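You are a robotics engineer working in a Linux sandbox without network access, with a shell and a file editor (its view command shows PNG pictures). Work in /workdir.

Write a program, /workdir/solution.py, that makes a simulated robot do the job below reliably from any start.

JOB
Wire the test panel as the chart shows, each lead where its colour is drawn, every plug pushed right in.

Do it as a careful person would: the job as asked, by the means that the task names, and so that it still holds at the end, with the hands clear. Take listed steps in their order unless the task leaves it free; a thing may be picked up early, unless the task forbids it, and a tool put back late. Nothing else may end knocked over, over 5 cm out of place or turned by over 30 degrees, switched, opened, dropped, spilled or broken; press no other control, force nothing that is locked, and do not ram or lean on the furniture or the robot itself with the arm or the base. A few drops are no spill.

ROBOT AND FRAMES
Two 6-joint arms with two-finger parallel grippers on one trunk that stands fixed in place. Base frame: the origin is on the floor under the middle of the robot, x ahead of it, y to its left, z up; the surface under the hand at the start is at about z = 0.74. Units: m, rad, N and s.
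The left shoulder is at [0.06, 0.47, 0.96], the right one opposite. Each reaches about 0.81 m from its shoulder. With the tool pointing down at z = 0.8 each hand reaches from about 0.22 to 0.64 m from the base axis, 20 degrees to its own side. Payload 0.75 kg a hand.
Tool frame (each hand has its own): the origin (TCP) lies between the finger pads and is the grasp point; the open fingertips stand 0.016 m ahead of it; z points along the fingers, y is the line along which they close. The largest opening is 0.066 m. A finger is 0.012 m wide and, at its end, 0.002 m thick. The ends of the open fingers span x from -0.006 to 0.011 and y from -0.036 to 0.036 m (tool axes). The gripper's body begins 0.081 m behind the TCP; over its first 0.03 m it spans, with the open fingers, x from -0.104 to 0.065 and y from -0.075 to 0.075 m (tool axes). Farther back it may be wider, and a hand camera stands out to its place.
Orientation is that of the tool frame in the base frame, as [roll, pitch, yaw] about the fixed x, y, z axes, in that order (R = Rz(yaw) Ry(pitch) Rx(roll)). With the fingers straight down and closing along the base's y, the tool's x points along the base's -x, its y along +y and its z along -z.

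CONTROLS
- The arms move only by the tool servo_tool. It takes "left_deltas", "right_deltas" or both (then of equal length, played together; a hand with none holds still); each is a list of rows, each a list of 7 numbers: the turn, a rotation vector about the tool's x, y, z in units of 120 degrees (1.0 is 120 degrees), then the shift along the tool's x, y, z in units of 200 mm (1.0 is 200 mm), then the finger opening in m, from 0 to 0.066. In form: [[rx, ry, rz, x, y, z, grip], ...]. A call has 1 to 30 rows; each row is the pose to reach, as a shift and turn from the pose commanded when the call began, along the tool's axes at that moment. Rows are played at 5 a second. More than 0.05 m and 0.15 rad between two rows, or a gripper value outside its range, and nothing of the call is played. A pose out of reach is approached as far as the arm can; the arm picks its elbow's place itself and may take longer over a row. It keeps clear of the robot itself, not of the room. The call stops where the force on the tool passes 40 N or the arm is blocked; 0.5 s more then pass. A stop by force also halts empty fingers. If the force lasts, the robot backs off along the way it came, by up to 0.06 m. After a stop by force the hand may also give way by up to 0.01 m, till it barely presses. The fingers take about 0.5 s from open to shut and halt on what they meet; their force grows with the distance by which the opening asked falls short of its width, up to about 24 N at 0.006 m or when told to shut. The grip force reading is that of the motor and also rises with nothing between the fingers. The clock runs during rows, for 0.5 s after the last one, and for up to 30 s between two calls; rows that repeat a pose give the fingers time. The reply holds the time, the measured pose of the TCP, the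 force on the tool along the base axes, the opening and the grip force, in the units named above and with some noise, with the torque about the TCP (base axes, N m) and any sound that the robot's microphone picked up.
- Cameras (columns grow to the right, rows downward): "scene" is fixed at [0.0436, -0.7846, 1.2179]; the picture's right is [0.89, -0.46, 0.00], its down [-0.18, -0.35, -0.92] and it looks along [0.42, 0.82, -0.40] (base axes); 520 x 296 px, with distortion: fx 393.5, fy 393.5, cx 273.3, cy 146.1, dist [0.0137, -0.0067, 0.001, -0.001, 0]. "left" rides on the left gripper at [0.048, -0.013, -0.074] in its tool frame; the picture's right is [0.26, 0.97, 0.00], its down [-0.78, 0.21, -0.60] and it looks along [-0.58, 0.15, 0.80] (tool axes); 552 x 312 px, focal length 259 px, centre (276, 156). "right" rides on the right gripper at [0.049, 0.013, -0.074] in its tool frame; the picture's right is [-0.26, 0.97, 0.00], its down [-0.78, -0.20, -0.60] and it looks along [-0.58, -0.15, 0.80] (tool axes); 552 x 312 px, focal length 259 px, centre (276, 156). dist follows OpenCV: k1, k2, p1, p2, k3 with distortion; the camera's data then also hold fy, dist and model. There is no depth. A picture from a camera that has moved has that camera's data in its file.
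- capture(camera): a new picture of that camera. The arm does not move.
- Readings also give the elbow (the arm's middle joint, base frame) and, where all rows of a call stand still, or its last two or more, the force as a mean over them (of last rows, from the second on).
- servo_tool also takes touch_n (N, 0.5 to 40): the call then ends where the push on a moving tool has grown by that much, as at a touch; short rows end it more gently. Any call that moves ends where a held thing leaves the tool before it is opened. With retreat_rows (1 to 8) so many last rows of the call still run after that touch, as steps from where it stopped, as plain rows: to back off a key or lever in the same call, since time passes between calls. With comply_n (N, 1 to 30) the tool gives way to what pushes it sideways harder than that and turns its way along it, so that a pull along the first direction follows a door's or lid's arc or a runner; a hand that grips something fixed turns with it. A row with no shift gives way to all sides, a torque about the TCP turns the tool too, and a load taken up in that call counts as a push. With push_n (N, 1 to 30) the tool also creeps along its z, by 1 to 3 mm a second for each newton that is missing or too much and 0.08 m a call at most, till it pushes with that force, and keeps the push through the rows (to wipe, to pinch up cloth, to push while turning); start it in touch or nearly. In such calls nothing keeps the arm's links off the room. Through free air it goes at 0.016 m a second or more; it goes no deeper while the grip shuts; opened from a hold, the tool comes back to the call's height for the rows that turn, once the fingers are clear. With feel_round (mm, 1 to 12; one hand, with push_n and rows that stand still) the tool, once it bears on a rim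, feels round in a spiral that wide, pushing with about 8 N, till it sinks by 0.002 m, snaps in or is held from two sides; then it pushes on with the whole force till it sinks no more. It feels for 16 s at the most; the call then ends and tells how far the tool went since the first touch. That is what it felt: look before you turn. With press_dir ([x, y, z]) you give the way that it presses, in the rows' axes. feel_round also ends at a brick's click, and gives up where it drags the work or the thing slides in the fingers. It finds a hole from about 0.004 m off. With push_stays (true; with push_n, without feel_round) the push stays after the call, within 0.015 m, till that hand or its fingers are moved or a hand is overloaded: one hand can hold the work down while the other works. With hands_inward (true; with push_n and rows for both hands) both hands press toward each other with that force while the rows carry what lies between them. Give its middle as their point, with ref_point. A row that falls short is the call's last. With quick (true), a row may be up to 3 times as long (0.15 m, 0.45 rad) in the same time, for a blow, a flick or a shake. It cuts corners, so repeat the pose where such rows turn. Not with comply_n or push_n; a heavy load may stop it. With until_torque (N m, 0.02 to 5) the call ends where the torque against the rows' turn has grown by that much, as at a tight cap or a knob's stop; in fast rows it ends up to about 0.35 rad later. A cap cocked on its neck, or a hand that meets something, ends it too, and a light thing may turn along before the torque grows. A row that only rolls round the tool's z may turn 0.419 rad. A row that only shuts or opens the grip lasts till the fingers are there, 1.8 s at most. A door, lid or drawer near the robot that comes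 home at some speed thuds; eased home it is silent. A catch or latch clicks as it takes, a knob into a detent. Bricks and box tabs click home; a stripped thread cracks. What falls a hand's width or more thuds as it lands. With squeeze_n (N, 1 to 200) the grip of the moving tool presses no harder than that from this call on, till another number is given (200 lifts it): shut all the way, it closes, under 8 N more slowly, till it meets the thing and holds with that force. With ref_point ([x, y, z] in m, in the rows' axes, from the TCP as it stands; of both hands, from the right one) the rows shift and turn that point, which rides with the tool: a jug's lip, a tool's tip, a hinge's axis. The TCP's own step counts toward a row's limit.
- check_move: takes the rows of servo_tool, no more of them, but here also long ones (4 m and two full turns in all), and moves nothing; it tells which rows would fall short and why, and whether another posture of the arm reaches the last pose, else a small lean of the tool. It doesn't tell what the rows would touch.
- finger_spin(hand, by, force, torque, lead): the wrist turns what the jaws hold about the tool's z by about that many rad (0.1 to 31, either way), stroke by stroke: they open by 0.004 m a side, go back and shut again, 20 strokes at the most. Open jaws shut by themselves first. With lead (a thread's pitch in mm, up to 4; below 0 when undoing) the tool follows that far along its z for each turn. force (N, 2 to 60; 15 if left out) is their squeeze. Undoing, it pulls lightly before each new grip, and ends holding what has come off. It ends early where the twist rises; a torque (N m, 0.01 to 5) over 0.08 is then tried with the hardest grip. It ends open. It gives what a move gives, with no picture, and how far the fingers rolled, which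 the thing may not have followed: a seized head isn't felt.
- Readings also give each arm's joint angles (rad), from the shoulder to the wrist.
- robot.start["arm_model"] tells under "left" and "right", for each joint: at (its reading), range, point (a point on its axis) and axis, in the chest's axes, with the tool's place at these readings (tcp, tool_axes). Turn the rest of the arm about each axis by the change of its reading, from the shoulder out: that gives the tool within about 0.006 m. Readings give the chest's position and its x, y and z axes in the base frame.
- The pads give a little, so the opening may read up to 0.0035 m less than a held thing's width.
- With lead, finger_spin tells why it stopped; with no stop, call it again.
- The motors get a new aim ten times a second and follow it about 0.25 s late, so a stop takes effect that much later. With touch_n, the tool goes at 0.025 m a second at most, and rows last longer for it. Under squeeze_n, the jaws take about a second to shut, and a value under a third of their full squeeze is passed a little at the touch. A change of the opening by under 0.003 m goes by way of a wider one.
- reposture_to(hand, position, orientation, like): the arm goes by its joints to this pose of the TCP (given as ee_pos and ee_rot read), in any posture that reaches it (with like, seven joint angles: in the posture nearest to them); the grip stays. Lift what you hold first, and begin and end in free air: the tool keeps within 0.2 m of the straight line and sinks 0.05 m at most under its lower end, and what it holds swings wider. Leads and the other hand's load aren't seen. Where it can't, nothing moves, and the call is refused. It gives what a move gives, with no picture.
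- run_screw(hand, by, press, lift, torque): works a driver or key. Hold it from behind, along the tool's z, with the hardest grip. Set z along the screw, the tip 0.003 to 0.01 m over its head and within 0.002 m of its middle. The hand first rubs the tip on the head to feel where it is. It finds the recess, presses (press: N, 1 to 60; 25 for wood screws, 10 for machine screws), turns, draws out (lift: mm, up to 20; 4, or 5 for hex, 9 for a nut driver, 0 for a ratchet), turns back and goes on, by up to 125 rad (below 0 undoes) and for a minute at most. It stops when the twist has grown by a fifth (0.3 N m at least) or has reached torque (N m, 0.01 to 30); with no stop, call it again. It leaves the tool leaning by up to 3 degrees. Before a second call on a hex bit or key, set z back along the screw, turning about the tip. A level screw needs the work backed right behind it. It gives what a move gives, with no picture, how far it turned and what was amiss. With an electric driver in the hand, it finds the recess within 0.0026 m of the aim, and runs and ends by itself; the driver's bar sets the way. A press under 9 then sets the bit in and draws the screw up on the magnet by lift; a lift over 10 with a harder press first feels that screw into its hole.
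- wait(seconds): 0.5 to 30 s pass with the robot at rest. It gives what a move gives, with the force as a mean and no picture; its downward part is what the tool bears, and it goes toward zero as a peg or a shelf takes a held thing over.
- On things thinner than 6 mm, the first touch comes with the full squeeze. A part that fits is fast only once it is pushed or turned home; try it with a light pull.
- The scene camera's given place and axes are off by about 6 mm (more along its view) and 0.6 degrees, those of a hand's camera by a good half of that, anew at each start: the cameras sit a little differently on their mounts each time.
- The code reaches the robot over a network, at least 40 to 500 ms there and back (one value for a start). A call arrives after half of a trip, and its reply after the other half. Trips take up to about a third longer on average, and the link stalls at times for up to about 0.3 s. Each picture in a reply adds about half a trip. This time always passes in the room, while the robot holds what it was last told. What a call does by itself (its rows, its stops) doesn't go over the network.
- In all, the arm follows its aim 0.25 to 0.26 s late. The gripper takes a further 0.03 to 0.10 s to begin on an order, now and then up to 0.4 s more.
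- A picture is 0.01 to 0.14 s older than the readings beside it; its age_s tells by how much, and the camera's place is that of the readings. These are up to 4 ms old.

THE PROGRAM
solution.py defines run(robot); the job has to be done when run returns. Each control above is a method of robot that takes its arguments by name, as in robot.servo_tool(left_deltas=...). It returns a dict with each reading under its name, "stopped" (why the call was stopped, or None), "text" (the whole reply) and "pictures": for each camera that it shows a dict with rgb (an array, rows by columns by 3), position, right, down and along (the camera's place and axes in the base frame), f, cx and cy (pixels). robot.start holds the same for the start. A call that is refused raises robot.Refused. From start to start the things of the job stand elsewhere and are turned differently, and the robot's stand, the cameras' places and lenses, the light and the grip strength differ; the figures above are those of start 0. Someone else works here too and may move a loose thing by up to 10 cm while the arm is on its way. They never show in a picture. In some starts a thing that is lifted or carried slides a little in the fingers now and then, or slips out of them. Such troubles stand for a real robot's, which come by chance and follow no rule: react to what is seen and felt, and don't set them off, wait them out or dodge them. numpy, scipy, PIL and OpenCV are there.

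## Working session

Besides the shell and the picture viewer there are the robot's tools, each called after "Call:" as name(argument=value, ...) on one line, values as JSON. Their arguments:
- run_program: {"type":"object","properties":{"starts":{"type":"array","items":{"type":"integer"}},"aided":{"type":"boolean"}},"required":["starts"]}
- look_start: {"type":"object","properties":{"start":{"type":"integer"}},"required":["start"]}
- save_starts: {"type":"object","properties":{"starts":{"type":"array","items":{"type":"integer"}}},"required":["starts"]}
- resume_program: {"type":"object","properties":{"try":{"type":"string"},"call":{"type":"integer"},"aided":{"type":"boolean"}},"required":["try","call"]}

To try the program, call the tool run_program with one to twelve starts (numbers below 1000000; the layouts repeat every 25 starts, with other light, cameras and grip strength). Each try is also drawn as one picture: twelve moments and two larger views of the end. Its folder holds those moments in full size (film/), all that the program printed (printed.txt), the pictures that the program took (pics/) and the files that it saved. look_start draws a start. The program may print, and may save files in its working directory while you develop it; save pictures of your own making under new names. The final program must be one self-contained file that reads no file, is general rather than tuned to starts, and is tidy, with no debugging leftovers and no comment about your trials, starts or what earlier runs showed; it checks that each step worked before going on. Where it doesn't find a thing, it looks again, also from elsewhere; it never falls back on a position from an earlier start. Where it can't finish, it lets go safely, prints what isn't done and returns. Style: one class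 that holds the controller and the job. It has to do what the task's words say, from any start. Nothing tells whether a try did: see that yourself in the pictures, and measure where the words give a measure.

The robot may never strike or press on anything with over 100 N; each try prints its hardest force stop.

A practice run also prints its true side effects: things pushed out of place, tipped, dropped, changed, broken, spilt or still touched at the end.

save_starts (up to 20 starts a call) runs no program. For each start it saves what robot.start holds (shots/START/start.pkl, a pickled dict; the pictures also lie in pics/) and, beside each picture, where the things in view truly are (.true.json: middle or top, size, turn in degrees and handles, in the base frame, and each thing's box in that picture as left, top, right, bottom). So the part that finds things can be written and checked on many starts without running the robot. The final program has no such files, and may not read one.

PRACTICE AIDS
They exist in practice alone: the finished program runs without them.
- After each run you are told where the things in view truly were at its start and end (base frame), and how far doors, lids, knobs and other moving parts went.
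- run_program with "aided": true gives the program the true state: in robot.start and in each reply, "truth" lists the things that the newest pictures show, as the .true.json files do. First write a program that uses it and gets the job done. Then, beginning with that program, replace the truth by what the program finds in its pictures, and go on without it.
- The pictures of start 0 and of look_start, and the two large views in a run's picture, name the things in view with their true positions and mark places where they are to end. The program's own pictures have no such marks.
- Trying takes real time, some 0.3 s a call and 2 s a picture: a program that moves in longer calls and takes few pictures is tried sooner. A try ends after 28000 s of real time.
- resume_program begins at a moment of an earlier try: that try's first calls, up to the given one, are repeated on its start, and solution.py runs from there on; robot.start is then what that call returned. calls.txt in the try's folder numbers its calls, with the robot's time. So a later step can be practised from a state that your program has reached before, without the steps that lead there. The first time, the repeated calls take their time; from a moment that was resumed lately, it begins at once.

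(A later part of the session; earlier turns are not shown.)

View /workdir/v/a.png

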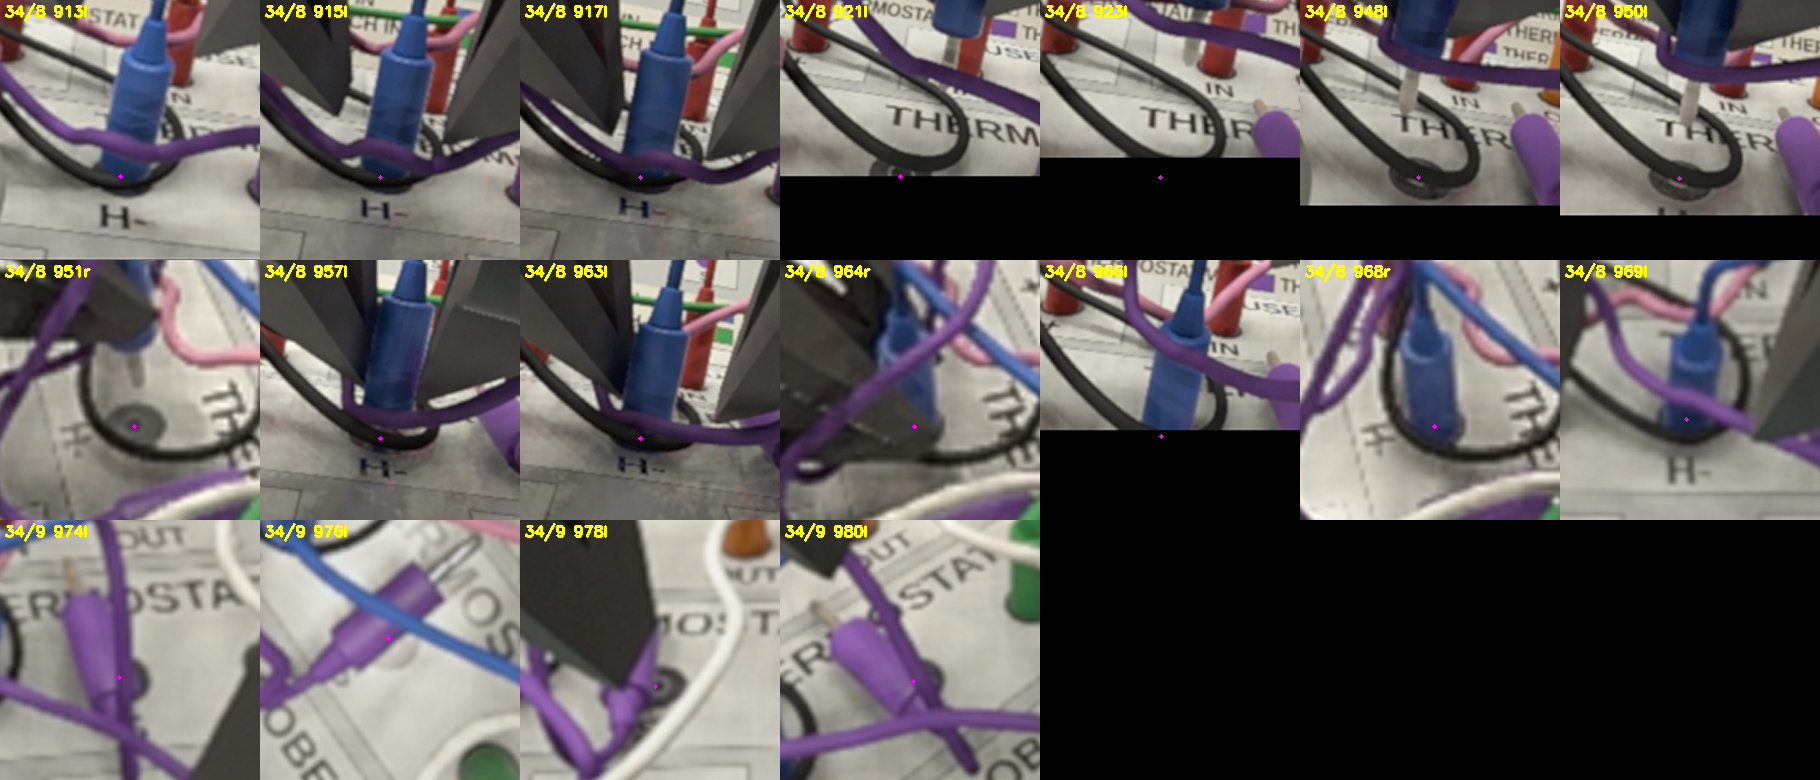

